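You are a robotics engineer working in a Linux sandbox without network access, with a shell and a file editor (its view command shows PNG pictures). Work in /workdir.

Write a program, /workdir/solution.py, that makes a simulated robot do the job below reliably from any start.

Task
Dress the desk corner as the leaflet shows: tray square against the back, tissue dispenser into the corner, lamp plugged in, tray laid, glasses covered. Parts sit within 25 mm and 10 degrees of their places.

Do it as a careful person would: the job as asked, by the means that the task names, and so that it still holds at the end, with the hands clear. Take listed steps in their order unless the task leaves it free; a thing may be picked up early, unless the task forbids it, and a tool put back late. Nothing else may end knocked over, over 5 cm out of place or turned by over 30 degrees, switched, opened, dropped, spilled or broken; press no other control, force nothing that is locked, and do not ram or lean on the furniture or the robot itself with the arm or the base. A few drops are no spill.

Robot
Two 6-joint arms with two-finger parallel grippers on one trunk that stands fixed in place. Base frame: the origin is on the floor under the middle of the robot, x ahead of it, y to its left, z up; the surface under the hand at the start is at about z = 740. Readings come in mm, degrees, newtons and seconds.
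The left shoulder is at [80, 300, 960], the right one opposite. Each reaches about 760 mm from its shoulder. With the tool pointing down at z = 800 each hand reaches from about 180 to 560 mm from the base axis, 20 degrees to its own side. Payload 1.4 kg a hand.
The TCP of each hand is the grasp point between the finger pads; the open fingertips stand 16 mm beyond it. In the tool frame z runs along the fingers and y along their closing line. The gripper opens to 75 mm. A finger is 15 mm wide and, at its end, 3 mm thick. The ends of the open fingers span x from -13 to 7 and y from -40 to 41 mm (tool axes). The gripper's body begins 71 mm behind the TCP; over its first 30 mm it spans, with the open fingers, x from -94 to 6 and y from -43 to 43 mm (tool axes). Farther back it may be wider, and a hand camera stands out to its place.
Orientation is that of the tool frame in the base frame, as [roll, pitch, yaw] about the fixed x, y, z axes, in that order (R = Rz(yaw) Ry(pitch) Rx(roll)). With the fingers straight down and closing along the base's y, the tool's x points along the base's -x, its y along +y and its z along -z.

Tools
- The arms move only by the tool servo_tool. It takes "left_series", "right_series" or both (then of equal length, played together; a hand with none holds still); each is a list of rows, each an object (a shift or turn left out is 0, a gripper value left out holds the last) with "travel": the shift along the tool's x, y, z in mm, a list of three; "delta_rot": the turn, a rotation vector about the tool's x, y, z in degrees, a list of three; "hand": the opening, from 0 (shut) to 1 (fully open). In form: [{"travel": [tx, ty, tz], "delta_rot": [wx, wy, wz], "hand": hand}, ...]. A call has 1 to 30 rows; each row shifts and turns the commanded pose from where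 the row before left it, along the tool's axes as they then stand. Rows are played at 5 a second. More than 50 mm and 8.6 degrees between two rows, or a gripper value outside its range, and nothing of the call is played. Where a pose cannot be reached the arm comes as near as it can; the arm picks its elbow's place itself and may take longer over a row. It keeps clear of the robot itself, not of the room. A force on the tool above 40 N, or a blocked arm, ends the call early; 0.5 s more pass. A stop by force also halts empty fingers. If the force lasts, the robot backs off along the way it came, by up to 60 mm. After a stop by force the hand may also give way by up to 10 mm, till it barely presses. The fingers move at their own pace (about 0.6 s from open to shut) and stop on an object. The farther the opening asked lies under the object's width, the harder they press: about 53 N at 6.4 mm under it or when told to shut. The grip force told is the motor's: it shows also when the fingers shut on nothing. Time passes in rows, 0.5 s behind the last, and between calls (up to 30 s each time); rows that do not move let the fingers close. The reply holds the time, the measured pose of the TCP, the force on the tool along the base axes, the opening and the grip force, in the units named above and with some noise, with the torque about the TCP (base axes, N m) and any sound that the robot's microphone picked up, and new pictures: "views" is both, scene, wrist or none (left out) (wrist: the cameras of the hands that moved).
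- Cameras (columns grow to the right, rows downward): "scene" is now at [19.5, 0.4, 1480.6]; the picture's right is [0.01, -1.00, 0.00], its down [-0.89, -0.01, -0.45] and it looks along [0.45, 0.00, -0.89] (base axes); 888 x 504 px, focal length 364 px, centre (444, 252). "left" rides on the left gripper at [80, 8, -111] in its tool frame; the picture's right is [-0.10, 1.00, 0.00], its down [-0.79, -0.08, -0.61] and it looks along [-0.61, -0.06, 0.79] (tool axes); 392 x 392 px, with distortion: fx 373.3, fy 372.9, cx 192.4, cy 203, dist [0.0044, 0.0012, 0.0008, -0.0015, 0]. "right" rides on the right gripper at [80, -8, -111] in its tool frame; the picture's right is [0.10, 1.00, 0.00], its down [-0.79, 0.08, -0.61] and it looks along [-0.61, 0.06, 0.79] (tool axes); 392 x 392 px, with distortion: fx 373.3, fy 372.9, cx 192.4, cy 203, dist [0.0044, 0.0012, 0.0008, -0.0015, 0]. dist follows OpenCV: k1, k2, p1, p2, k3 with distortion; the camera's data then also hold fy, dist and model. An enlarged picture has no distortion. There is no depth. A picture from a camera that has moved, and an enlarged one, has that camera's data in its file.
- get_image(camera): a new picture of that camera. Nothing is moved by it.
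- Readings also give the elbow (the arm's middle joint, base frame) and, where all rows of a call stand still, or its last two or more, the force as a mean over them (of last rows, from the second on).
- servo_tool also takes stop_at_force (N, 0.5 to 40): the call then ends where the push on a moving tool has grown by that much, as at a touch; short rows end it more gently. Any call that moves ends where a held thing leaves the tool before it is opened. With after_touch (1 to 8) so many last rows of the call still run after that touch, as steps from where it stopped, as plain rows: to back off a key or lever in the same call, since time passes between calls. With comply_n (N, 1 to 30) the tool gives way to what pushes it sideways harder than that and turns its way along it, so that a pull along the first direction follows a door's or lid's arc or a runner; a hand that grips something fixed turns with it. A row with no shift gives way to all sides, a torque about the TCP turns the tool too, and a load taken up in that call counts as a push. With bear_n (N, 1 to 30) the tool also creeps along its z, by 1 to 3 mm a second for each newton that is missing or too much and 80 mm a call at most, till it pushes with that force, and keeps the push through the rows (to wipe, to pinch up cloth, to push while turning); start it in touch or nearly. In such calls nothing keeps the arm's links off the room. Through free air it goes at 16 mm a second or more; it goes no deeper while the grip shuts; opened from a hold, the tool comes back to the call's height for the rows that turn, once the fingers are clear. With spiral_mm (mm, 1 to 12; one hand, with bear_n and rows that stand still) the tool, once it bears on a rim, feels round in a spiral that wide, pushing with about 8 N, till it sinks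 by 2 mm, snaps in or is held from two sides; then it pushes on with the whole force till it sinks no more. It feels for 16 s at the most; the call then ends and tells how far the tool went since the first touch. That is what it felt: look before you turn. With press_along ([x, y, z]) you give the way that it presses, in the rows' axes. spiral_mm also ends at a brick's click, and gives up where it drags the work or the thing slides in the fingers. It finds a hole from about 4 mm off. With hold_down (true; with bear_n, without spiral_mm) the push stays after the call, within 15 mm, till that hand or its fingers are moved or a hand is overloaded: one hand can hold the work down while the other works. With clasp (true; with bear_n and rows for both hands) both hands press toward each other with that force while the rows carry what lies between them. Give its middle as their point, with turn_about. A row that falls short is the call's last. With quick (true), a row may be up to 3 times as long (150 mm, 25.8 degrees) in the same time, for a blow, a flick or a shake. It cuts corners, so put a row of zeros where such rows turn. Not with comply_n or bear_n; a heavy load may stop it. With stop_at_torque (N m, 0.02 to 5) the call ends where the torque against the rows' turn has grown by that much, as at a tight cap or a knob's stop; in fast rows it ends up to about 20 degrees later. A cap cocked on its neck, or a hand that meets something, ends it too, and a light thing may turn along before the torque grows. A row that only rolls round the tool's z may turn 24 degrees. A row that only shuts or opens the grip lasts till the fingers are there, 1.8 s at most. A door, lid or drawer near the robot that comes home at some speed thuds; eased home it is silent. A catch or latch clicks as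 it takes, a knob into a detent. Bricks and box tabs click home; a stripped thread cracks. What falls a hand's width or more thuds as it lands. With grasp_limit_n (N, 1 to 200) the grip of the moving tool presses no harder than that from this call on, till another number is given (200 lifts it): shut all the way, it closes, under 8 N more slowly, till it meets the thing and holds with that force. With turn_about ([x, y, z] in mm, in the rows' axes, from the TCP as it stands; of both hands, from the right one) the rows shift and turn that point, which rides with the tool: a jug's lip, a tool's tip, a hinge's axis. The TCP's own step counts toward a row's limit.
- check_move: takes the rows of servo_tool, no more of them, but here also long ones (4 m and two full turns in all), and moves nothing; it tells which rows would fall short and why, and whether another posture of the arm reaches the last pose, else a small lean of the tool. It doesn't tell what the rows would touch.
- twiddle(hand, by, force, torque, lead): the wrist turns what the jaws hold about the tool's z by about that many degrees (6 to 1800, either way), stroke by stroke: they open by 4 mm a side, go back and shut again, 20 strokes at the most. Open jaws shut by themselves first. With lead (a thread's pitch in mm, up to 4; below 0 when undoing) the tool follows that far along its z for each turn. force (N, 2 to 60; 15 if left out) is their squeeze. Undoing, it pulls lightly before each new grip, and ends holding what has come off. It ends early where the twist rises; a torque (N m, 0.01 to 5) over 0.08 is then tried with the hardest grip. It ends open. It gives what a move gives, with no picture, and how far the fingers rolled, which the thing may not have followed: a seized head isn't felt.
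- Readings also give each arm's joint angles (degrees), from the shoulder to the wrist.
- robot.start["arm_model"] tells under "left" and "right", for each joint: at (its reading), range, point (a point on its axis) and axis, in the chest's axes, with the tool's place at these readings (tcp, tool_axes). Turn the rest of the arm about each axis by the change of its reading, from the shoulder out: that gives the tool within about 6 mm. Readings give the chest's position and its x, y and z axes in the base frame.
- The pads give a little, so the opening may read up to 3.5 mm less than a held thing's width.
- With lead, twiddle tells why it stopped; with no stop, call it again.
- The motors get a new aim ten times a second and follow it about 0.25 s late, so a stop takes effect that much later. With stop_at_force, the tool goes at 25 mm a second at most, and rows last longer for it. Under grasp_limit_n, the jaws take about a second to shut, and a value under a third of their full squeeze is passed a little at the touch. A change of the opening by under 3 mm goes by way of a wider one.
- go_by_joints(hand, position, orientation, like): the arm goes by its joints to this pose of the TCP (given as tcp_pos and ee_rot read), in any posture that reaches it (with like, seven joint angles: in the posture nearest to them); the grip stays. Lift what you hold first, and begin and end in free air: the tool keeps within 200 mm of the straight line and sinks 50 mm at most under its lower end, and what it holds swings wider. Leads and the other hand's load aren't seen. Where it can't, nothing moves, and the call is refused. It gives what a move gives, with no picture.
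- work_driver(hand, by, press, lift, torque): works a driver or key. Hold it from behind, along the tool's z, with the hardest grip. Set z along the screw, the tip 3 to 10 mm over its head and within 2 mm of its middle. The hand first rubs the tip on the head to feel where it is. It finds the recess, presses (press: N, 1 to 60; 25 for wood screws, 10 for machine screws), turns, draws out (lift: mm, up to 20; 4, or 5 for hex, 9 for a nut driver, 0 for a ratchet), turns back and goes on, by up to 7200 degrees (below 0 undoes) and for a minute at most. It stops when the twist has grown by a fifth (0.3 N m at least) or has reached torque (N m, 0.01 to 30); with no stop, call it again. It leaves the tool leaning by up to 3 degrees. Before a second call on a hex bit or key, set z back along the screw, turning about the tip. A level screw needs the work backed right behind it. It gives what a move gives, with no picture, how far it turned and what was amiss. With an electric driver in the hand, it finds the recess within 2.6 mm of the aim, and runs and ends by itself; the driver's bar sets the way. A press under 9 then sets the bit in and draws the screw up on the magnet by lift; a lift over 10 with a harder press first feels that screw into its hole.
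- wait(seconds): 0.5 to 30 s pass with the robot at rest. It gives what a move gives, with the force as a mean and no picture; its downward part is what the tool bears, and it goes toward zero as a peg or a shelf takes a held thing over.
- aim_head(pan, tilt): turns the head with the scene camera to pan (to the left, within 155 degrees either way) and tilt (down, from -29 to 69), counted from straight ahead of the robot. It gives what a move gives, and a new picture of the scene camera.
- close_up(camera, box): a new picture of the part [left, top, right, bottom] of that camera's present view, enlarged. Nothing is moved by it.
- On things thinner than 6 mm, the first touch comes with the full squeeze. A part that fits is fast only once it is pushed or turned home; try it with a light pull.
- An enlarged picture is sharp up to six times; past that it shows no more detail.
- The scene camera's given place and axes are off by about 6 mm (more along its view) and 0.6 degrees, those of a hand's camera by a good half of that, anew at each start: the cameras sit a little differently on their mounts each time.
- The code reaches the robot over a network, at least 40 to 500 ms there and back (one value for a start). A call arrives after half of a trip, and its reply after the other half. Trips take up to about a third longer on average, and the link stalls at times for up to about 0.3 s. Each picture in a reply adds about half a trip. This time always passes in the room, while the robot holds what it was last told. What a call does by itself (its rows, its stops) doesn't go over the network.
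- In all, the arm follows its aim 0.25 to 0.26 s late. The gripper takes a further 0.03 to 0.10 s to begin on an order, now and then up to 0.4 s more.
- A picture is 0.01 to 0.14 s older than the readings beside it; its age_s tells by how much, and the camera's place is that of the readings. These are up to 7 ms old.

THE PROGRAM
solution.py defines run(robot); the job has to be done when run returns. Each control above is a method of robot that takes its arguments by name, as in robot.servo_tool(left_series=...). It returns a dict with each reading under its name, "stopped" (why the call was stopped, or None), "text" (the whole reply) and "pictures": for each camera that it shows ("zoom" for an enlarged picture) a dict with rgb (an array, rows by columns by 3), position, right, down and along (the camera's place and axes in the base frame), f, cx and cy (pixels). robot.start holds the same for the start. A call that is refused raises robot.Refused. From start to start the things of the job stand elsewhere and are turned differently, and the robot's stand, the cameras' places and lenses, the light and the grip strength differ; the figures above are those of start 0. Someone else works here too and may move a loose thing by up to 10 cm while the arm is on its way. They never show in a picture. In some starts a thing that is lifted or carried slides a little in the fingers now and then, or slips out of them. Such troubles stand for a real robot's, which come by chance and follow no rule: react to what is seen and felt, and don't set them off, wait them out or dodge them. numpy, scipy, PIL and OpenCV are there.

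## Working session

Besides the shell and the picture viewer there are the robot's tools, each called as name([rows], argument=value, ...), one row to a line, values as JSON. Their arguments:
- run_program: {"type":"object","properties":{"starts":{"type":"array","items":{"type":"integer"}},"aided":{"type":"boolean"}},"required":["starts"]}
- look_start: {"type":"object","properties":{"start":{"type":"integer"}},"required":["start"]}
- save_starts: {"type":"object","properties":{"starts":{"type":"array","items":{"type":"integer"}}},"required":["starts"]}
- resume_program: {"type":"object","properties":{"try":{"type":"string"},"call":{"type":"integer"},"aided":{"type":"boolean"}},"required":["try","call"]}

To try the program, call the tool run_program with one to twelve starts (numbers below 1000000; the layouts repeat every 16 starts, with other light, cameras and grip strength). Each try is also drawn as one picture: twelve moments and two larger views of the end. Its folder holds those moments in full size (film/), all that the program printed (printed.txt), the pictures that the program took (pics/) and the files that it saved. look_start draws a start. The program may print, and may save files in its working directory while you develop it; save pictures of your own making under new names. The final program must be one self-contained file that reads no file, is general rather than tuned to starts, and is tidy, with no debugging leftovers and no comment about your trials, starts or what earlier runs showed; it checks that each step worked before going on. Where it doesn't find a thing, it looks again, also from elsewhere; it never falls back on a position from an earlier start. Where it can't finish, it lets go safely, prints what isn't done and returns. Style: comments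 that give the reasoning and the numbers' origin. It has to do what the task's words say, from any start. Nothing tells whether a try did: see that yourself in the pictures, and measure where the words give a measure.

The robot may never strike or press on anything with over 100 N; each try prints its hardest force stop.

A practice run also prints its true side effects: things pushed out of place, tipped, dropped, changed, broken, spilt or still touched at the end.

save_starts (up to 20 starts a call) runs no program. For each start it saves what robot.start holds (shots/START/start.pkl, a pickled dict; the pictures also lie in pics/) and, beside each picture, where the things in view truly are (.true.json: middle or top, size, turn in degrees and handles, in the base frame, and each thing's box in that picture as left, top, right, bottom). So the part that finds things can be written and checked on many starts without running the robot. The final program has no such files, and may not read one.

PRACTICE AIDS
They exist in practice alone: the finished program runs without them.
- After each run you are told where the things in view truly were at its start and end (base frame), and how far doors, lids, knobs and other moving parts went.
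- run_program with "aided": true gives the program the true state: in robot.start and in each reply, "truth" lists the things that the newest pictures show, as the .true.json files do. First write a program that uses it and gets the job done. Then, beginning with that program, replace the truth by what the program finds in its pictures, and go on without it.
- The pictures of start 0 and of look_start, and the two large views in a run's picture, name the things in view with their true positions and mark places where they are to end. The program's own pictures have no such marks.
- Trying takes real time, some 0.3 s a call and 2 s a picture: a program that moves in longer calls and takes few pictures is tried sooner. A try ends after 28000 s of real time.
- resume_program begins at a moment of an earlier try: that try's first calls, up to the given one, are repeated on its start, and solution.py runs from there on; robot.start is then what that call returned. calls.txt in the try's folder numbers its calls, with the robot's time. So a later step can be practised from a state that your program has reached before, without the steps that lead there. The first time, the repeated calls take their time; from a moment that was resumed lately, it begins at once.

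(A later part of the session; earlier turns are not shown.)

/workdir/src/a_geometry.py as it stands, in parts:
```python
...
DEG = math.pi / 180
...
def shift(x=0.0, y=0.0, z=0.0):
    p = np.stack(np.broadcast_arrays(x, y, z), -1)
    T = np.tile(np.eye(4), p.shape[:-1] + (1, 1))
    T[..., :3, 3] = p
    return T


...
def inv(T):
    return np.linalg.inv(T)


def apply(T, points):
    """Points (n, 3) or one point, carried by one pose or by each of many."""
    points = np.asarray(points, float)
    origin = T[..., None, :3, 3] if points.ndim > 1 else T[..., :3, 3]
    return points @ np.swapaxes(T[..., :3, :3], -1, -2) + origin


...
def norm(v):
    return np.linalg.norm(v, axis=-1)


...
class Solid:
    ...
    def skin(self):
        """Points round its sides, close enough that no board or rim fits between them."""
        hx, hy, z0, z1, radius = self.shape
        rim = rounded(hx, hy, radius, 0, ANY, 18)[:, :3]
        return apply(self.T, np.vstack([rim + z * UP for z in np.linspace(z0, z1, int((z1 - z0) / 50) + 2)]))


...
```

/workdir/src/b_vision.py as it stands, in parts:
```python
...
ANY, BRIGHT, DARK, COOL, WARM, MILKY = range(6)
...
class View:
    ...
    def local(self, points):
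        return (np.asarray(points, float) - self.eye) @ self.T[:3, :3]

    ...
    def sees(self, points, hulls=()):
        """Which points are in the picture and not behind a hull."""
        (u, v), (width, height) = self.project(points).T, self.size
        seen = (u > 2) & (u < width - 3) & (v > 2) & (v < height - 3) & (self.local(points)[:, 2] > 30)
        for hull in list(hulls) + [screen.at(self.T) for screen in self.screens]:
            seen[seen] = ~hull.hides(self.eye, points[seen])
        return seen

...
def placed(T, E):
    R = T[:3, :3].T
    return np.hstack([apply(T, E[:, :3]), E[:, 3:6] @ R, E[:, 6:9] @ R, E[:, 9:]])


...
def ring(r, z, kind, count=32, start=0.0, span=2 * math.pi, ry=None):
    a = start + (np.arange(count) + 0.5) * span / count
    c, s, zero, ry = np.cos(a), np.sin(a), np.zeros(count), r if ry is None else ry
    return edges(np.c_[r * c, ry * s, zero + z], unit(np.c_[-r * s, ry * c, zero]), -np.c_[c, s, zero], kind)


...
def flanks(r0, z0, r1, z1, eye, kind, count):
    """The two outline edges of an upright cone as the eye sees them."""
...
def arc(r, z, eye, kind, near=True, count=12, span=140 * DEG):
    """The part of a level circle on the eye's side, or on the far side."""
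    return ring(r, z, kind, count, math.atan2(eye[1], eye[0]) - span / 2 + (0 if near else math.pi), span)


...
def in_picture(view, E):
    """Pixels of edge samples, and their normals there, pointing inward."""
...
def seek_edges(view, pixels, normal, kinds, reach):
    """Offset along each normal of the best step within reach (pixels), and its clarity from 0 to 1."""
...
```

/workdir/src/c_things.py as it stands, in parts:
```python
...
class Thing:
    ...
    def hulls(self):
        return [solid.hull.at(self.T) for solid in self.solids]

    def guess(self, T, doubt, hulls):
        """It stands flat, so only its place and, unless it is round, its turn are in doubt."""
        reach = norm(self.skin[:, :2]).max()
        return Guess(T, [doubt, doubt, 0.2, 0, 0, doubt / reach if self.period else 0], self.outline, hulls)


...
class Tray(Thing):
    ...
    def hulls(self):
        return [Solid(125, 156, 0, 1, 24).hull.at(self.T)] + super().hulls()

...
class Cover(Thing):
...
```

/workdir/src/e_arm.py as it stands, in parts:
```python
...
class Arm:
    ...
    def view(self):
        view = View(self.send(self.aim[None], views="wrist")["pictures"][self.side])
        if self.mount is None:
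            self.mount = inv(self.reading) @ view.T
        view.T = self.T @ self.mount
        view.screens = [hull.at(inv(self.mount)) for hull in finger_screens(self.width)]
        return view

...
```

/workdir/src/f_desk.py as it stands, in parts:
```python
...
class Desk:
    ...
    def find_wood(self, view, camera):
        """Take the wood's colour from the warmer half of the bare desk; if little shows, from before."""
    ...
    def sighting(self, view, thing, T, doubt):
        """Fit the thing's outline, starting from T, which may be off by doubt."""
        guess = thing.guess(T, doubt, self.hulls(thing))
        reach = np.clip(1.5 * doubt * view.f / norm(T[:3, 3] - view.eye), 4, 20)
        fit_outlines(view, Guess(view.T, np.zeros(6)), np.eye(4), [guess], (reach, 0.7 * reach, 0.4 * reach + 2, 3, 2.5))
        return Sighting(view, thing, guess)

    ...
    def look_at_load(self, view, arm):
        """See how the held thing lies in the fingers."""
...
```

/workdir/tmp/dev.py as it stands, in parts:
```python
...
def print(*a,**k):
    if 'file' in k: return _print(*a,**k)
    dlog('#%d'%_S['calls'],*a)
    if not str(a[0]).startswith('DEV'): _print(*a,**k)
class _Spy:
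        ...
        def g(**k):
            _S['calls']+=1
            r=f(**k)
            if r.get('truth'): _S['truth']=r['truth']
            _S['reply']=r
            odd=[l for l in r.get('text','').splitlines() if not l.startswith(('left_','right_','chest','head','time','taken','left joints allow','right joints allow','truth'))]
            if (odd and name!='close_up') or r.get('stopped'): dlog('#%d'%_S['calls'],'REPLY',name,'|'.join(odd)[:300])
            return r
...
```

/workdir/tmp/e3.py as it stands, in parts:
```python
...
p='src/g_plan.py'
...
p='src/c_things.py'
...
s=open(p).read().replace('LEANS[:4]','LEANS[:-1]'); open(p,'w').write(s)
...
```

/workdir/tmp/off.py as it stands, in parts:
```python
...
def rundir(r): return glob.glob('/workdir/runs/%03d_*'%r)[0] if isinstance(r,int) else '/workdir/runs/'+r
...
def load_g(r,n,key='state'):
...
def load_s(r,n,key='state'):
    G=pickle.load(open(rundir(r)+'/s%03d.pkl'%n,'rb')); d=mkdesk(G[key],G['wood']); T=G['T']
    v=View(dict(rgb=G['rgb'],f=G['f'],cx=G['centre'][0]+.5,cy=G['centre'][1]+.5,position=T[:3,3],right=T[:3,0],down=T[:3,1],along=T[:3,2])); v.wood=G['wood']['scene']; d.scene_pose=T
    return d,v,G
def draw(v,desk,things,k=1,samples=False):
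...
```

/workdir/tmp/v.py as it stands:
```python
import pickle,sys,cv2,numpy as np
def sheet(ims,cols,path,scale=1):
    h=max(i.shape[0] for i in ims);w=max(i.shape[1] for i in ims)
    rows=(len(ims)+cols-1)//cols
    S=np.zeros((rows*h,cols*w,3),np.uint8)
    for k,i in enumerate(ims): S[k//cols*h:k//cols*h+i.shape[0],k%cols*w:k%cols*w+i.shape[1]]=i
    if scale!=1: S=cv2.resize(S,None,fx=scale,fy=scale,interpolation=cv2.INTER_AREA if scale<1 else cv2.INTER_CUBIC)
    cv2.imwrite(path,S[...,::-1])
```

View /workdir/runs/022_start3/film.png

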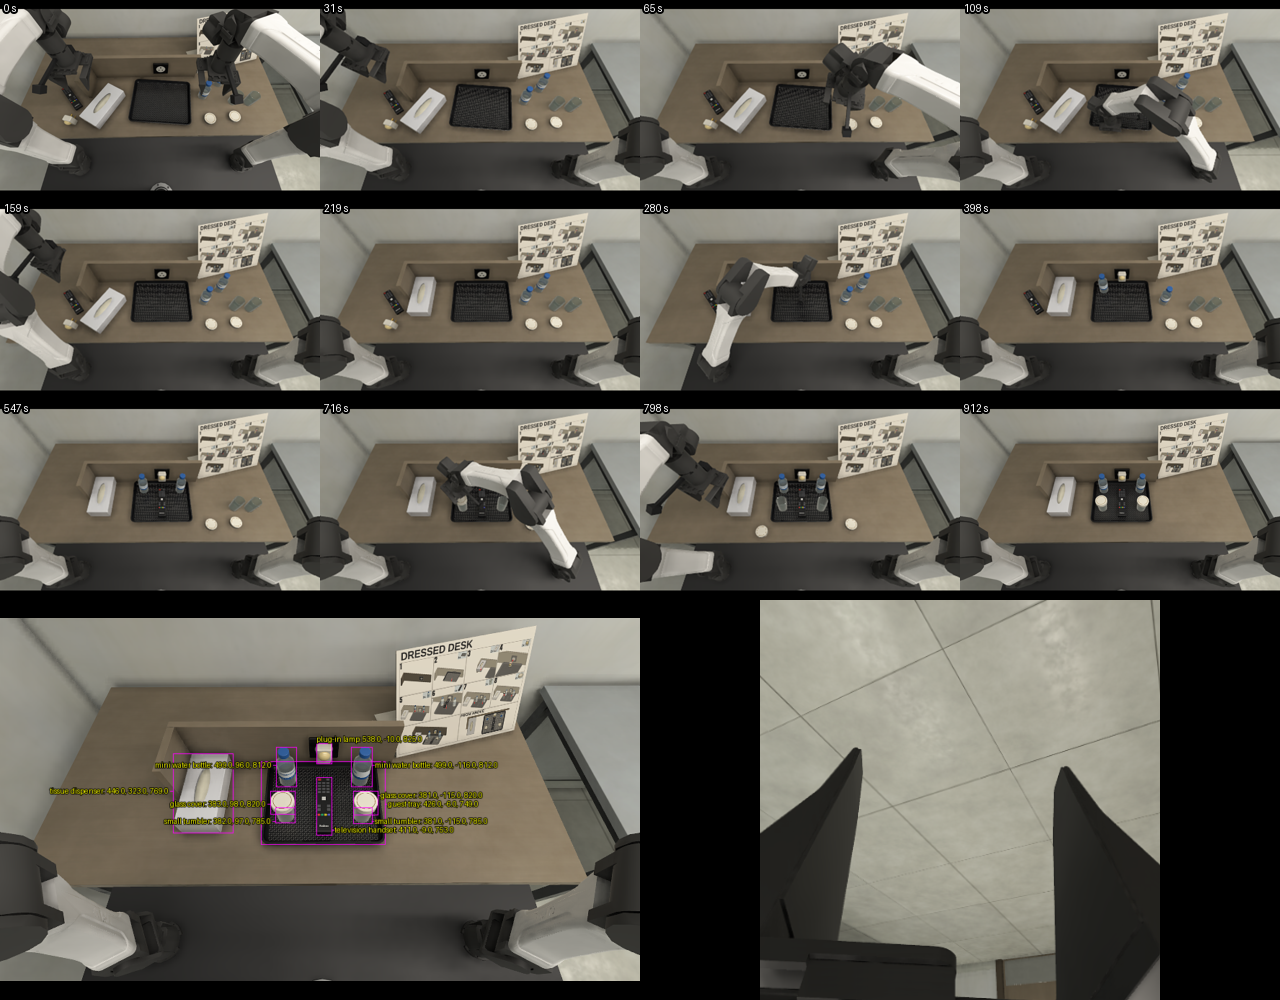

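```bash
cd /workdir && awk -F'[# ]' '$2>=183 && $2<=262' runs/022_start3/dev.txt | cut -c1-230; echo; awk -F'[# ]' '$2>=355 && $2<=400' runs/022_start3/dev.txt | cut -c1-260
```

```text
#183 s039 tra(-2,-2,0,0d) tis(-0,-2,-0,-0d) bot(-0,-2,1) bot(-0,-3,1) lam(-0,-2,-0,0d tilt91) cov(-1,-2,1) cov(-1,-2,1) rem(0,-2,1,-0d) tum(-1,-2,-0) tum(-0,-2,-0)
#183 DEV move right bottle 0.4 [ 495.8 -117.1  744. ] True 4
#187 g040 r [ 357. -264.  907.] d [-0.4 -0.8 -0. ] [0.1 0.1 0.1] n142 sh0.93 u1.0 des:0.0/1.0/0.0 tra:1.0/0.9/0.2(-1,-2,0,0d) bot:0.9/0.9/1.0(-1,-3,0)
#189 g041 r [ 386. -256.  868.] d [ 0.2 -0.2  0.1] [ 0.  0. -0.] n111 sh0.93 u0.3 tra:1.0/0.8/0.2(-1,-1,0,0d) bot:0.6/1.0/1.0(-1,-3,0)
#192 DEV took bottle 47.9 [ 0.7  0.4 -0.3]
#193 the bottle slipped out of the fingers
#203 s042 tra(-2,-2,0,0d) tis(-0,-2,-0,-0d) bot(-0,-2,1) bot(-0,-3,1) lam(-0,-2,-0,0d tilt91) cov(-1,-2,1) cov(-1,-2,1) rem(0,-2,1,-0d) tum(-0,-2,-0) tum(-0,-2,-0)
#203 DEV move right bottle 0.4 [ 495.8 -117.1  744. ] True 4
#207 g043 r [ 355. -261.  907.] d [ 0.4 -0.   0.4] [-0.   0.1 -0. ] n142 sh0.94 u0.4 des:0.0/1.0/0.0 tra:1.0/0.9/0.2(-1,-2,0,0d) bot:0.9/0.9/1.0(-1,-3,0) lam:0.0/1.0/0.0(-0,-2,-0,0d tilt91)
#209 g044 r [ 385. -254.  867.] d [ 0.1 -0.   0.1] [0. 0. 0.] n105 sh0.92 u0.5 tra:1.0/0.8/0.2(-1,-2,0,0d) bot:0.5/1.0/1.0(-1,-3,0)
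#213 DEV took bottle 47.9 [ 0.4 -0.1 -0.4]
#215 g045 r [ 417. -247.  863.] d [0.  0.4 0. ] [-0.   0.1 -0.1] n42 sh0.83 u0.7 *bot:-0.2/0.9/0.9(-1,-3,-0) des:1.0/1.0/0.1 tra:1.0/0.8/0.1(-1,-2,0,0d)
#217 g046 r [ 493. -117.  868.] d [-0.2  0.9  0. ] [-0.2  0.1 -0.2] n91 sh0.76 u1.6 *bot:-0.4/0.6/0.9X(3,-2,-5 tilt1) des:1.0/0.6/0.1X tra:1.0/1.0/0.1(-0,-3,0,0d) lam:-0.0/0.8/0.2(-0,-2,-0,0d tilt91)
#221 DEV put bottle [-2.9 -1.  -1.7 -0.1  0.5  0. ]
#225 g047 r [ 419. -119.  910.] d [-0.1 -1.2  0.3] [ 0. -0. -0.] n221 sh0.97 u1.4 des:1.0/1.0/0.4 tra:1.0/1.0/0.1(-1,-3,0,0d) bot:0.8/1.0/1.0(-2,-2,1) lam:0.9/0.9/0.6(-1,-2,-1,0d tilt91)
#232 s048 tra(-2,-2,0,-0d) tis(-0,-2,-0,-0d) bot(-0,-2,1) bot(-1,-2,1) lam(-0,-2,-1,0d tilt91) cov(-1,-2,1) cov(-1,-2,1) rem(0,-2,1,-0d) tum(-0,-2,-0) tum(-0,-2,-0)
#232 DEV move left remote 0.2 [410.9 -12.  744. ] True 12
#235 g049 l [401. 475. 825.] d [-0.7 -1.2  0. ] [0.1 0.3 0. ] n81 sh0.95 u1.6 rem:1.0/1.0/0.9(-1,-2,1,-0d)
#237 g050 l [407. 482. 791.] d [ 0.2  0.2 -0.3] [0.  0.2 0. ] n83 sh0.95 u1.1 rem:1.0/1.0/0.9(-0,-2,1,-0d)
#241 DEV took remote 41.8 [ 0.6 -0.1  0.1]
#243 g051 l [419. 490. 793.] d [ 0.  0. -0.] [0. 0. 0.]  *rem:1.0/0.9/0.8(-0,-2,1,0d)
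#244 REPLY servo_tool stopped in row 11 (left hand): the held thing left the tool; the commanded pose is now the measured one
#244 the left arm stopped: stopped in row 11 (left hand): the held thing left the tool; the commanded pose is now the measured one
#253 s052 tra(-2,-2,0,-0d) tis(-0,-2,-0,-0d) bot(-0,-2,1) bot(-1,-2,1) lam(-0,-2,-1,0d tilt91) cov(-1,-2,1) cov(-1,-2,1) rem(0,-1,0,1d) tum(-1,-2,-0) tum(-0,-2,-0)
#253 DEV move left remote 0.3 [410.9 -12.  744. ] True 12
#256 g053 l [387. 474. 829.] d [-0.6 -0.5  0.4] [ 0.1  0.2 -0. ] n78 sh0.97 u1.2 rem:1.0/1.0/0.8(-0,-2,0,1d)
#258 g054 l [389. 477. 794.] d [ 0.3 -0.1 -0.4] [ 0.1  0.2 -0. ] n81 sh0.94 u1.1 rem:1.0/0.9/0.8(-0,-1,0,1d)
#262 DEV took remote 41.8 [-0.3 -0.6 -0.3]

#357 DEV took cover 59.9 [ 1.4 -0.   0.4]
#359 g073 r [ 290. -394.  795.] d [ 0.2  0.3 -0.1] [-0. -0.  0.]  *cov:-0.1/0.7/0.9(-1,-2,1)
#362 g074 r [380.  94. 880.] d [-0.9  0.1  0.4] [-0.   0.  -0.1] n121 sh0.99 u1.0 *cov:0.4/0.5/0.9X(-2,-4,0) tis:0.6/1.0/0.4(0,-1,-0,-0d) bot:0.3/1.0/0.3(-1,-3,1) tum:1.0/1.0/0.4(-1,-3,0)
#364 g075 r [380.  94. 852.] d [-0.1  0.  -0. ] [ 0. -0. -0.] n110 sh0.98 u0.5 *cov:0.5/0.6/0.9X(-2,-5,1 tilt2) tis:0.5/1.0/0.3(0,-2,-0,-0d) bot:0.4/1.0/0.3(-1,-3,1) tum:1.0/1.0/0.5(-1,-3,0)
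#368 g076 r [380.  93. 849.] d [-0.  -0.2 -0. ] [ 0.1  0.  -0. ] n106 sh0.99 u0.6 *cov:0.5/0.7/0.9X(-3,-5,1 tilt2) tis:0.5/1.0/0.3(0,-1,-0,-0d) bot:0.5/1.0/0.3(-1,-3,1) tum:1.0/1.0/0.5(-1,-3,0)
#371 DEV put cover [ 2.6  0.9  7.9 -0.1 -0.8  0. ]
#373 g077 r [381.  94. 852.] d [ 0.2  0.3 -0. ] [-0. -0. -0.] n109 sh0.98 u1.0 *cov:0.5/0.2/0.9X(-3,-5,1 tilt18) tis:0.5/1.0/0.3(0,-1,-0,-0d) bot:0.4/1.0/0.3(-0,-3,1) tum:1.0/1.0/0.5(-2,-3,0)
#377 g078 r [382.  94. 849.] d [ 0.1 -0.2 -0. ] [ 0. -0.  0.] n107 sh0.99 u0.7 *cov:0.5/0.3/0.9X(-3,-5,1 tilt18) tis:0.6/1.0/0.3(-0,-1,-0,-0d) bot:0.5/1.0/0.3(-1,-3,1) tum:1.0/1.0/0.5(-2,-3,0)
#381 DEV put cover [ 1.8 -1.   7.5 -0.  -0.6 -0.1]
#383 g079 r [381.  95. 851.] d [ 0.  -0.6 -0. ] [ 0.1 -0.   0.1] n108 sh0.99 u1.2 *cov:0.5/0.3/0.9X(-4,-5,1 tilt18) tis:0.5/1.0/0.3(-1,-1,-0,-0d) bot:0.5/1.0/0.3(-1,-2,1) tum:1.0/1.0/0.5(-2,-3,0)
#387 g080 r [381.  95. 851.] d [-0.1  0.4 -0.1] [-0. -0. -0.] n107 sh0.99 u1.1 *cov:0.5/0.3/0.9X(-4,-5,1 tilt18) tis:0.5/1.0/0.3(-0,-1,-0,-0d) bot:0.4/1.0/0.3(-1,-3,1) tum:1.0/1.0/0.5(-2,-4,0)
#393 DEV put cover [ 2.1 -0.5  7.5  0.1 -0.6 -0.1]
#393 the cover does not go over the glass
#397 g081 r [244. 194. 791.] d [-0.1 -0.  -0.1] [-0.  0.  0.]  *cov:0.3/0.2/0.9X(-2,-4,1 tilt18)
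```

```bash
cd /workdir && awk -F'[# ]' '$2>=322 && $2<=345' runs/022_start2/dev.txt | cut -c1-250; echo; awk -F'[# ]' '$2>=44 && $2<=80' runs/022_start1/dev.txt | cut -c1-250; cat tmp/sh.py
```

```text
#323 s065 tra(-3,-3,-0,0d) tis(-0,-3,-0,-0d) bot(-1,-3,0) bot(-1,-3,1) lam(-1,-3,-0,1d tilt91) cov(-1,-3,1) cov(-2,-3,1) rem(-0,-3,0,-0d) tum(-0,-2,0) tum(-1,-3,0)
#323 DEV move right cover 3.5 [429.6  42.5 810.5] True 3
#326 g066 r [ 292. -342.  848.] d [-0.3 -0.1  0.7] [ 0.   0.1 -0. ] n92 sh0.82 u0.7 cov:1.0/0.8/1.0(-1,-3,1) cov:1.0/0.8/0.5(-2,-2,1)
#328 g067 r [ 316. -351.  804.] d [0.1 0.1 0.3] [ 0.1 -0.  -0.1] n70 sh0.86 u0.7 cov:0.9/0.8/1.0(-1,-4,1)
#331 DEV took cover 59.8 [0.5 0.3 0.4]
#333 g068 r [ 340. -359.  797.] d [-0.  -0.  -0.1] [-0.  0.  0.]  *cov:0.2/0.6/0.9X(-3,-2,2)
#333 the right arm can't get there
#336 g069 r [ 341. -352.  792.] d [0. 0. 0.] [-0.  0.  0.]  *cov:0.3/0.5/0.9X(-3,-1,1 tilt1)
#339 DEV put cover [-1.5 -0.5  1.9 -0.   0.2 -0.1]
#343 g070 r [ 308. -343.  853.] d [-0.  -0.3  1. ] [ 0.  0. -0.] n89 sh0.81 u1.1 cov:1.0/0.8/1.0(-2,-3,1) cov:1.0/0.8/0.4(-2,-2,1)

#46 s008 tra(0,-0,-0,0d) tis(1,-1,0,-0d) bot(0,-0,1) bot(1,-0,0) lam(-0,0,-0,1d tilt90) cov(-0,0,1) cov(-1,0,1) rem- tum(0,0,0) tum(-0,-0,-0)
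#46 DEV slide right 31 68 [ -1.  157.5  20. ]
#50 g009 r [262. -65. 853.] d [-0.4  0.1 -0.2] [-0.  0.  0.] n48 sh0.96 u0.4 tra:1.0/1.0/0.2(-0,-1,-0,0d) tum:1.0/1.0/0.2(0,-1,-0)
#52 g010 r [279. -67. 805.] d [0.5 0.5 0.6] [-0.   0.1 -0.1] n28 sh1.00 u1.5 tra:1.0/1.0/0.2(1,-1,-0,0d)
#55 DEV took tray 12.9 [-0.3  0.1 -0.2]
#57 g011 r [354. -45. 766.] d [0. 0. 0.] [0. 0. 0.]  *tra:1.0/0.5/0.1X(3,-11,-3,-1d tilt1)
#57 DEV tray [-15.5 -20.1   0.1   0.    0.   -1.2] 1.0 [-0.1 -0.   5.9  4.9  1.8  0.2] (3,-11,-3,-1d tilt1)
#59 g012 r [350. -47. 764.] d [0. 0. 0.] [-0. -0.  0.]  *tra:0.6/0.5/0.1X(-2,-10,-2,-0d tilt1)
#59 DEV tray [ -9.8 -18.3   0.1   0.    0.   -0.4] 5.092081160690321 [-0.1  0.1  4.3  4.7  1.3  0.1] (-2,-10,-2,-0d tilt1)
#61 g013 r [325. -70. 762.] d [ 0.1 -0.1  0.1] [-0. -0.  0.]  *tra:0.5/0.0/0.1X(-2,-9,0,0d)
#61 DEV tray [20.9  7.8  0.1  0.   0.   2.3] 1.7354887282282507 [ 0.4 -0.1  2.  -0.5 -3.5 -0.1] (-2,-9,0,0d)
#63 g014 r [380. -49. 762.] d [-0. -0.  0.] [ 0.  0. -0.]  *tra:1.0/0.0/0.1X(3,-11,-1,-1d)
#63 DEV tray [ -3.  -11.1   0.1   0.    0.   -0.8] 1.0 [-0.   0.2  2.5  3.2  0.   0. ] (3,-11,-1,-1d)
#65 g015 r [378. -50. 763.] d [0.1 0.1 0.2] [ 0.  0. -0.]  *tra:1.0/0.1/0.0X(1,-11,0,-0d)
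#65 DEV tray [  0.2 -10.    0.1   0.    0.   -0.1] 2.908995034381229 [ 0.   0.2  2.8  2.9 -0.6 -0. ] (1,-11,0,-0d)
#67 g016 r [378. -54. 762.] d [-0.  -0.1 -0. ] [-0. -0.  0.]  *tra:0.9/0.1/0.0X(0,-11,0,-0d)
#67 DEV tray [ 1.  -6.1  0.1  0.   0.  -0. ] 4.125952915704028 [ 0.1  0.1  2.2  2.  -0.7 -0. ] (0,-11,0,-0d)
#68 DEV tray [-5.1 -8.3  0.1  0.   0.  -1.6] (5,-10,0,-2d)
#69 REPLY servo_tool the right forearm leant on something, up to 4 N
#72 g017 r [344. -58. 855.] d [-0.5 -0.2 -0.2] [ 0.1 -0.1  0. ] n36 sh0.49 u0.6 des:0.7/1.0/0.1 tra:-0.1/0.2/0.2X(6,-12,0,-2d)
#79 s018 tra(4,0,-0,-0d) tis(1,-1,0,-0d) bot(0,-0,1) bot(1,-0,0) lam(-0,0,-0,1d tilt90) cov(-0,0,1) cov(-1,0,1) rem- tum(0,0,0) tum(-0,-0,-0)
#79 DEV slide right 31 2 [127.  -1.  20.]
import sys,glob;sys.path.insert(0,'/workdir/tmp')
from v import *
d=glob.glob('/workdir/runs/%03d_*'%int(sys.argv[1]))[0] if sys.argv[1].isdigit() else '/workdir/runs/'+sys.argv[1]
ims=[]
for a in sys.argv[2:]:
    if a.startswith('x'): continue
    lo,_,hi=a.partition('-')
    for n in range(int(lo),int(hi or lo)+1):
        for f in glob.glob(d+'/[gs]%03d.jpg'%n):
            if hi and '/s' in f[-9:]: continue
            im=cv2.imread(f)[...,::-1].copy(); cv2.putText(im,str(n),(5,25),0,.9,(255,255,0),2); ims.append(im)
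sc=[float(a[1:]) for a in sys.argv if a.startswith('x')]
big=ims[0].shape[1]>1000
sheet(ims,min(len(ims),1 if big else 4 if len(ims)>6 else 3),'/workdir/tmp/a.png',sc[0] if sc else 1 if big else .75)
```

```bash
cd /workdir && python3 tmp/sh.py 022_start3 73 75 77 46 45 51 x1 && python3 -c "
import pickle,numpy as np
np.set_printoptions(precision=1,suppress=True,linewidth=200)
for m in pickle.load(open('runs/022_start1/mov.pkl','rb')):
    if 66<=m['n']<=71: print(m['n'],m['side'],np.degrees(m['c'][-1]),np.degrees(m['q']))
"; grep -h 'cov' runs/022_start[1256]/dev.txt | grep -E '\*cov|put cov' | grep -o -E '^#[0-9]+|\*cov[^)]*\)|tum[^)]*\)|put cover.*' | tr '\n' ' ' | sed 's/#/\n#/g' | cut -c1-150 | grep -E 'tum|put' | head -50
```

```text
66 right [32.3 49.6 87.2 46.2  2.1 31.7] [33.1 48.8 86.3 43.6 -2.9 32.6]
67 right [32.3 49.6 87.2 46.2  2.1 31.7] [33.1 48.8 86.3 43.6 -2.9 32.5]
68 right [30.7 48.3 84.9 34.8  3.7 38.9] [32.9 48.9 86.2 42.9 -2.6 34.3]
69 right [33.5 48.7 86.4 43.2 -2.6 34.2] [33.4 48.8 86.4 42.8 -3.9 33.5]
70 right [33.5 48.7 86.4 43.2 -2.6 34.2] [33.5 48.8 86.4 43.2 -3.  33.4]
71 right [35.5 32.5 90.7 54.9 -2.7 35.4] [35.3 33.3 90.3 54.9 -2.9 35.1]
#387 *cov:0.0/0.7/0.9(1,-1,0) tum:0.9/1.0/0.4(0,0,-0) tum:0.7/1.0/0.5(0,-1,-0) 
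#389 *cov:0.1/0.8/0.9(-0,-0,0 tilt1) tum:0.9/1.0/0.5(-0,0,-0) tum:0.7/1.0/0.4(0,-1,-0) 
#393 *cov:0.1/0.8/0.9(0,-1,0) tum:0.9/1.0/0.5(0,0,-0) tum:0.6/0.9/0.4(0,-1,-0) 
#399 put cover [ 0.7 -0.6  1.1  0.1 -0.2 -0.2] 
#425 *cov:0.7/0.8/0.9(-1,-1,0) tum:0.8/1.0/0.2(-0,0,-0) tum:0.7/1.0/0.6(-0,-1,-0) 
#427 *cov:0.7/0.8/0.9(-1,-1,1) tum:0.2/0.9/0.5(-0,-1,-0) 
#431 *cov:0.7/0.8/0.9(-0,-1,2 tilt1) tum:0.5/0.9/0.5(0,-1,-0) 
#437 put cover [ 1.1 -0.2  1.9 -0.  -0.1 -0.1] 
#339 put cover [-1.5 -0.5  1.9 -0.   0.2 -0.1] 
#363 *cov:0.6/0.7/0.9(0,-3,1 tilt1) tum:0.9/1.0/0.6(-1,-3,0) 
#365 *cov:0.6/0.8/0.9(-1,-3,-0) tum:0.9/1.0/0.5(-1,-3,0) 
#369 *cov:0.6/0.8/0.9(-2,-3,1 tilt1) tum:0.8/1.0/0.5(-1,-3,0) 
#375 put cover [-0.4 -0.4  0.7  0.   0.3 -0.1] 
#400 *cov:0.7/0.8/0.9(-2,-3,-0) tum:1.0/1.0/0.1(-0,-3,0) tum:0.8/0.9/0.6(-2,-3,0) 
#402 *cov:0.8/0.8/0.9(-1,-3,1) tum:0.6/0.9/0.5(-2,-3,0) 
#406 *cov:0.7/0.8/0.9(-1,-4,-0 tilt1) tum:0.8/0.8/0.5(-2,-4,0) 
#411 put cover [-0.9 -0.1  1.   0.1  0.  -0.1] 
#405 *cov:0.4/0.8/0.9(1,-2,-0 tilt1) tum:0.9/1.0/0.3(1,-2,0) 
#407 *cov:0.3/0.6/0.9X(-0,-2,0) tum:1.0/1.0/0.5(-0,-2,-0) 
#409 *cov:0.5/0.7/0.9X(-0,-2,0 tilt1) tum:1.0/1.0/0.6(-1,-2,-0) 
#413 *cov:0.4/0.7/0.9X(0,-1,1) tum:1.0/1.0/0.5(-1,-3,-0) 
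#416 put cover [-0.8 -0.9  1.2 -0.1  0.2 -0. ] 
#441 *cov:0.6/0.7/0.9(-0,-1,0) tum:1.0/0.9/0.6(-1,-1,0) 
#443 *cov:0.7/0.7/0.9(0,-2,1) tum:0.9/1.0/0.4(-1,-1,0) 
#446 *cov:0.7/0.7/0.9(-1,-2,1) tum:0.9/1.0/0.4(-1,-2,0) 
#449 put cover [-0.4 -0.   1.  -0.   0.1  0. ] 
#390 *cov:0.3/0.6/0.9X(-0,-1,1) tum:1.0/1.0/0.5(0,-1,-0) 
#392 *cov:0.5/0.7/0.9(-1,-1,0 tilt1) tum:0.9/1.0/0.5(-1,-1,-0) 
#395 *cov:0.5/0.7/0.9(-1,-1,0) tum:0.9/1.0/0.6(-1,-1,-0) 
#401 put cover [ 0.1 -0.3  1.3 -0.1 -0.1 -0.1] 
#427 *cov:0.5/0.7/0.9X(-0,-1,1) tum:1.0/1.0/0.6(-0,-1,-0) 
#429 *cov:0.4/0.7/0.9(-0,-1,1) tum:0.9/1.0/0.5(-0,-1,-0) 
#431 *cov:0.3/0.6/0.9X(-2,-1,1) tum:1.0/1.0/0.5(-1,-0,-0) 
#436 put cover [ 0.1 -1.3  1.5 -0.  -0.  -0. ] 
```

View /workdir/tmp/a.png

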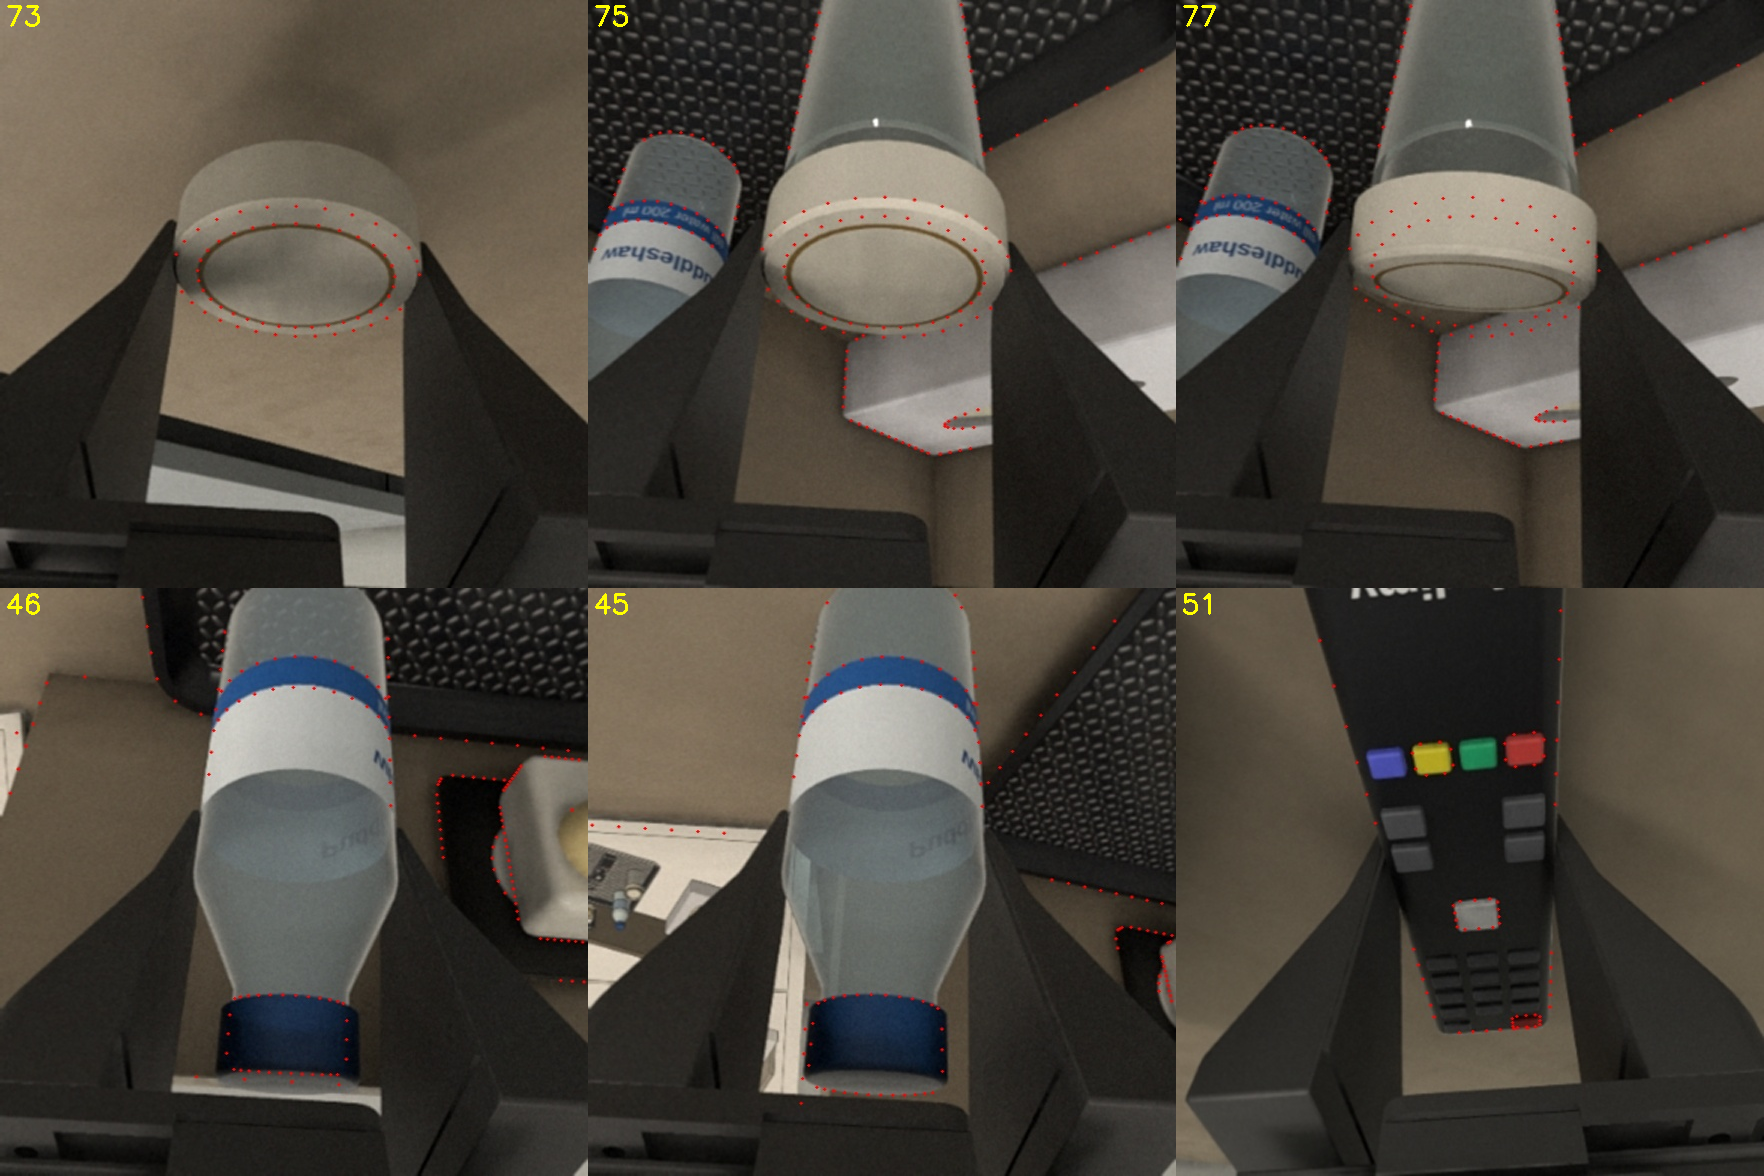

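```bash
cd /workdir && cat tmp/off.py; cat tmp/v.py | head -40; nproc
```

```text
import sys,pickle,time,glob;sys.path.insert(0,'/workdir/tmp')
from v import *
exec(''.join(open(f).read() for f in sorted(glob.glob('/workdir/src/[a-z]_*.py'))))
np.set_printoptions(linewidth=200,suppress=True,precision=1)
def rundir(r): return glob.glob('/workdir/runs/%03d_*'%r)[0] if isinstance(r,int) else '/workdir/runs/'+r
class FakeRobot:
    def __init__(s,pic=None): s.pic=pic
    def get_image(s,camera): return {'pictures':{camera:s.pic}}
def mkdesk(state,wood={}):
    d=Desk(None)
    for t,(n,T,doubt) in zip([d.corner,d.leaflet]+d.loose,state): t.T,t.doubt=T,doubt
    d.wood=dict(wood); return d
def mkarm(side,robot=None):
    class R: start={side+'_tcp_pos':[300,300*SIDES[side],1030],side+'_ee_rot':[180,0,180],side+'_grip_width':75}
    a=Arm(R,side); a.robot=robot; return a
def load_g(r,n,key='state'):
    G=pickle.load(open(rundir(r)+'/g%03d.pkl'%n,'rb')); d=mkdesk(G[key],G['wood']); a=mkarm(G['arm']['side'],FakeRobot(G['pic']))
    a.__dict__.update(G['arm'])
    def send(*x,**k):
        if 'reply' in G: a.read(G['reply'])
        return {'pictures':{a.side:G['pic']}}
    a.send=send
    if a.held is not None: a.held=d.loose[a.held]; a.grasp=a.held.grasps[a.grasp] if a.grasp<len(a.held.grasps) else a.held.grasps[0]
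    return d,a,G
def load_s(r,n,key='state'):
    G=pickle.load(open(rundir(r)+'/s%03d.pkl'%n,'rb')); d=mkdesk(G[key],G['wood']); T=G['T']
    v=View(dict(rgb=G['rgb'],f=G['f'],cx=G['centre'][0]+.5,cy=G['centre'][1]+.5,position=T[:3,3],right=T[:3,0],down=T[:3,1],along=T[:3,2])); v.wood=G['wood']['scene']; d.scene_pose=T
    return d,v,G
def draw(v,desk,things,k=1,samples=False):
    im=cv2.resize(v.rgb,None,fx=k,fy=k,interpolation=cv2.INTER_CUBIC)
    for t in things:
        if t.T is None: continue
        for u in (v.project(t.guess(t.T,1,desk.hulls(t)).edges_in(v)[:,:3])+.5)*k-.5: cv2.circle(im,(int(u[0]*16),int(u[1]*16)),16,(255,0,0),-1,cv2.LINE_AA,4)
        if samples:
            for u,s in zip((v.project(apply(facing(v,t,t.T[None])[0],t.samples[:,:3]))+.5)*k-.5,t.samples): cv2.circle(im,(int(u[0]*16),int(u[1]*16)),24,(0,255,0) if s[4]>0 else (0,0,255),-1,cv2.LINE_AA,4)
    return im
import pickle,sys,cv2,numpy as np
def sheet(ims,cols,path,scale=1):
    h=max(i.shape[0] for i in ims);w=max(i.shape[1] for i in ims)
    rows=(len(ims)+cols-1)//cols
    S=np.zeros((rows*h,cols*w,3),np.uint8)
    for k,i in enumerate(ims): S[k//cols*h:k//cols*h+i.shape[0],k%cols*w:k%cols*w+i.shape[1]]=i
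    if scale!=1: S=cv2.resize(S,None,fx=scale,fy=scale,interpolation=cv2.INTER_AREA if scale<1 else cv2.INTER_CUBIC)
    cv2.imwrite(path,S[...,::-1])
2
```

```bash
cd /workdir/tmp && cat > theld.py <<'EOF'
from off import *
import re,os
NAMES={'tray':'guest tray','tissue dispenser':'tissue dispenser','bottle':'mini water bottle','lamp':'plug-in lamp','cover':'glass cover','remote':'television handset','tumbler':'small tumbler'}
def terr(t,truth):
    tr=[x for x in truth if x['name']==NAMES.get(t.name)]
    if not tr or t.T is None: return None,None
    mid=apply(t.T,(1.6 if t.name=='lamp' else 0,0,(t.skin[:,2].max())/2))
    x=min(tr,key=lambda x:norm(np.array(x['centre'])-mid))
    return mid-x['centre'],x
def held_glances(runs,name):
    for r in runs:
        for l in open(rundir(r)+'/dev.txt'):
            m=re.match(r'#\d+ g(\d+) ',l)
            if m and '*'+name[:3] in l: yield r,int(m[1])
def offset(r):
    f=sorted(glob.glob(rundir(r)+'/s*.pkl'))[1]; d,v,G=load_s(r,int(f[-7:-4]),'after')
    return np.median([e for e,_ in (terr(t,G['truth']) for t in d.loose) if e is not None],0)*(1,1,0)
RUNS=sorted(os.path.basename(p) for p in glob.glob('/workdir/runs/02[12]_*') if not p.endswith('022_start4'))
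def residuals(view,T,parts,hulls,reach=4):
    out=[]
    eye=apply(inv(T),view.eye)
    for E in parts(eye):
        E=placed(T,E); E=E[view.sees(E[:,:3],hulls)]
        if len(E)==0: out.append((np.nan,0)); continue
        px,nm=in_picture(view,E); miss,cl=seek_edges(view,px,nm,E[:,9].astype(int),reach)
        ok=cl>.5
        out.append((np.median(miss[ok]*view.local(E[ok,:3])[:,2]/view.f) if ok.sum()>1 else np.nan, ok.mean()))
    return np.array(out)
EOF
cat > t1.py <<'EOF'
from theld import *
def parts(eye):
    return [arc(23.8,17,eye,DARK,True,14,170*DEG),arc(23.8,17,eye,DARK,False,14,170*DEG),arc(22.8,17,eye,BRIGHT,True,14,170*DEG),arc(22.8,17,eye,BRIGHT,False,14,170*DEG),
            arc(29.5,17,eye,BRIGHT,False,14),arc(30.3,0,eye,BRIGHT,True,14),flanks(30.3,1,30.3,15,eye,BRIGHT,4),arc(30.3,15.5,eye,BRIGHT,True,14,90*DEG)]
Cover.outline=lambda s,eye:np.vstack([p for i,p in enumerate(parts(eye)) if i in(0,1,4,5,6)])
R=[];ims=[]
for r,n in held_glances(RUNS,'cover'):
    d,a,G=load_g(r,n); v=a.view(); d.find_wood(v,a.side); s=d.look_at_load(v,a)
    R.append(residuals(v,s.T,parts,d.hulls(a.held)))
    if len(R)%9==0: ims.append(draw(v,d,[a.held],2)[100:560,150:650])
R=np.array(R); np.set_printoptions(precision=2); print(len(R)); print(np.nanmedian(R[:,:,0],0)); print(np.nanstd(R[:,:,0],0)); print(R[:,:,1].mean(0))
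sheet(ims,4,'a.png',.9)
print(G['truth'][0])
EOF
python3 t1.py
```

```text
59
[-0.   -0.2   0.36  0.32  0.31 -0.01  0.03 -0.  ]
[0.01 0.25 0.06 0.19 0.25 0.09 0.07 0.18]
[0.93 0.96 0.93 0.99 0.81 0.94 0.98 0.95]
{'name': 'guest tray', 'centre': [526.0, -54.0, 749.0], 'size': [328.0, 267.0, 18.0], 'yaw': -90.0, 'tilt': 0, 'foot_top_z': [740.0, 758.0]}
```

View /workdir/tmp/a.png

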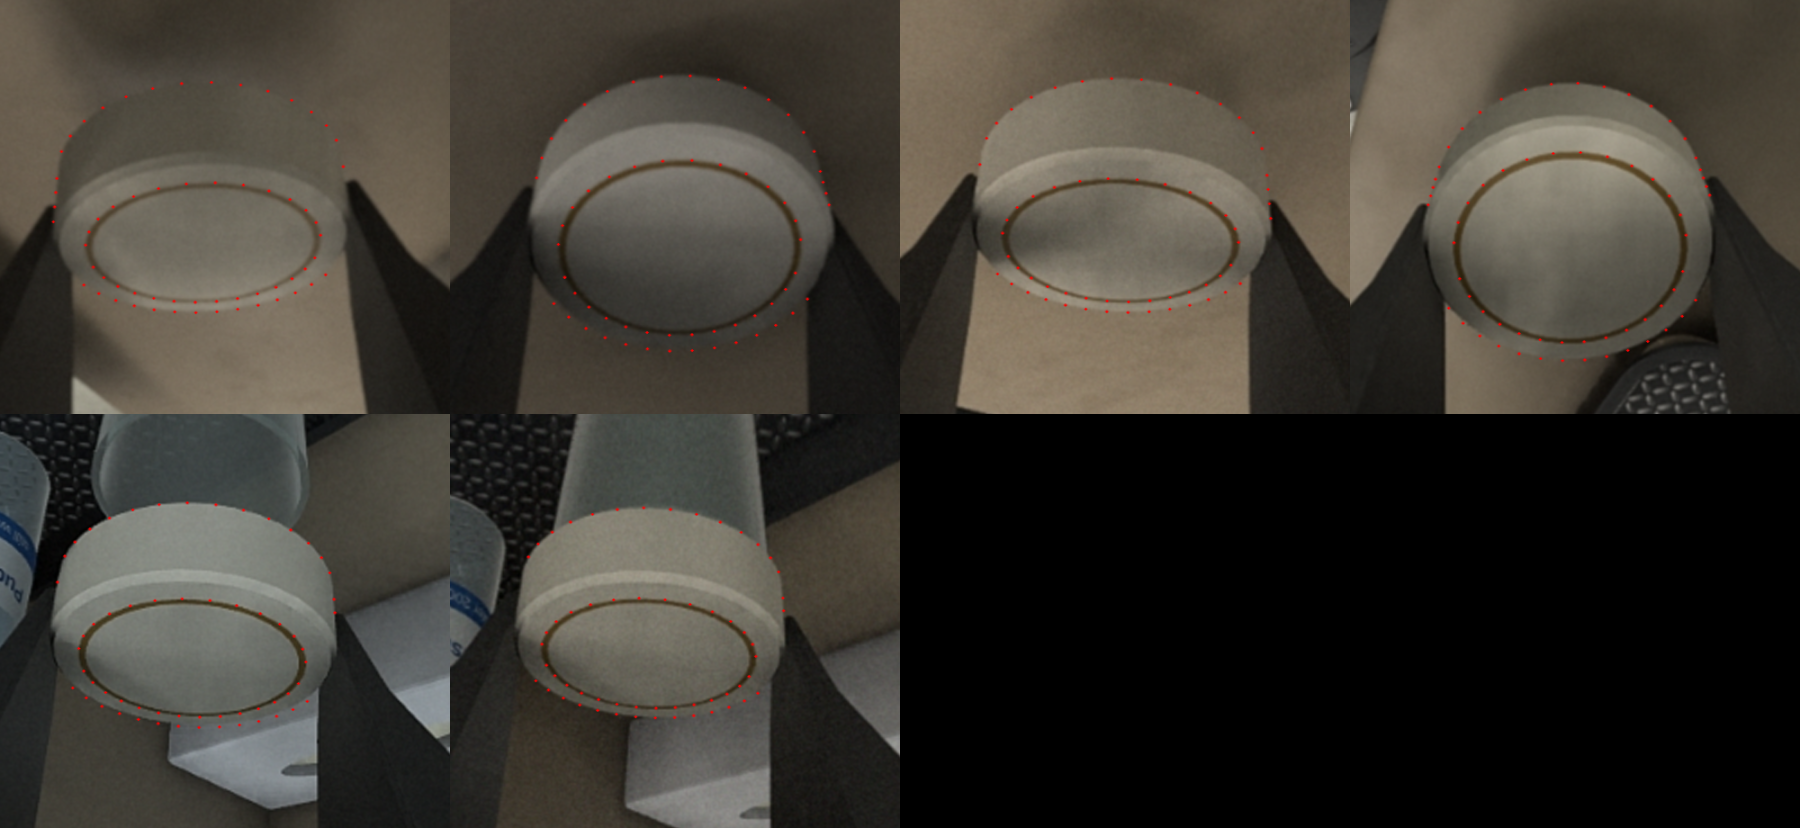

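```bash
cd /workdir/tmp && cat > t2.py <<'EOF'
from theld import *
def parts(eye):
    return [arc(13.8,137,eye,COOL,False),arc(13.8,122,eye,COOL),arc(22.5,0,eye,MILKY),flanks(13.8,123,13.8,136,eye,COOL,3),flanks(24.7,10,24.7,80,eye,MILKY,10),
            arc(24.7,49.6,eye,BRIGHT),arc(24.7,40.2,eye,COOL)]+[arc(24.7,z,eye,DARK) for z in (72,74,76,78)]+[flanks(24.7,50,24.7,72,eye,BRIGHT,4),arc(13.3,137,eye,BRIGHT)]
R=[];ims=[]
for r,n in held_glances(RUNS,'bottle'):
    d,a,G=load_g(r,n); v=a.view(); d.find_wood(v,a.side); s=d.look_at_load(v,a)
    if s.guess.share>.7: R.append(residuals(v,s.T,parts,d.hulls(a.held)))
R=np.array(R); np.set_printoptions(precision=2); print(len(R)); print(np.nanmedian(R[:,:,0],0)); print(np.nanstd(R[:,:,0],0)); print(R[:,:,1].mean(0))
# cover kinds
old=Cover.outline
def mk(k1,k2): return lambda s,eye:np.vstack([ring(23.8,17,DARK),arc(29.3,17,eye,k1,False,16),arc(30.3,0,eye,k2,True,16),flanks(30.3,1,30.3,15,eye,k2,3)])
for name,o in [('old',old),('B B',mk(BRIGHT,BRIGHT)),('M M',mk(MILKY,MILKY)),('A A',mk(ANY,ANY)),('B M',mk(BRIGHT,MILKY))]:
    Cover.outline=o; S=[];H=[]
    for r in RUNS:
        off=offset(r)
        for f in sorted(glob.glob(rundir(r)+'/s*.pkl'))[1::5]:
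            d,v,G=load_s(r,int(f[-7:-4]),'after')
            for c in d.covers:
                if c.T is None: continue
                s=d.sighting(v,c,shift(2,-2)@c.T,3); c.T=s.T; S.append((s.guess.share,norm((terr(c,G['truth'])[0]-off)[:2])))
        for _,n in held_glances([r],'cover'):
            d,a,G=load_g(r,n); v=a.view(); d.find_wood(v,a.side); s=d.look_at_load(v,a); e,x=terr(a.held,G['truth'])
            if x['tilt']<5: H.append((s.guess.share,norm((e-off)[:2])))
    S,H=np.array(S),np.array(H); print(name,'scene',S.mean(0),S[:,0].min(),S[:,1].max(),'held',H.mean(0),H[:,0].min(),H[:,1].max())
EOF
time python3 t2.py
```

```text
17
[ 0.    0.01  0.01 -0.16  0.13  0.08 -0.2   1.45  1.3  -0.32  0.12 -0.01 -0.01]
[0.47 0.11 0.36 0.27 0.18 0.04 0.1  0.91 0.41 0.23 0.9  0.29 0.79]
[0.25 0.99 0.12 0.97 0.97 1.   1.   0.03 0.69 0.99 0.28 0.82 0.5 ]
old scene [1.   0.85] 1.0 2.28387157908344 held [0.71 1.26] 0.5333333611488342 3.5931636164657577
B B scene [0.81 0.52] 0.7714285850524902 1.583111572315729 held [0.91 1.04] 0.6696983575820923 2.5756884638882727
M M scene [0.88 0.52] 0.7971082329750061 1.5672745891832767 held [0.9 1. ] 0.7282795310020447 2.608722565644845
A A scene [0.97 0.53] 0.9176080822944641 1.6722678223511531 held [0.98 1.02] 0.8320907950401306 2.5643354910588148
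B M scene [0.88 0.52] 0.7971082329750061 1.5672745891832767 held [0.89 1.  ] 0.6773016452789307 2.5608498124119943
real	0m45.254s
user	0m42.262s
sys	0m3.057s
```

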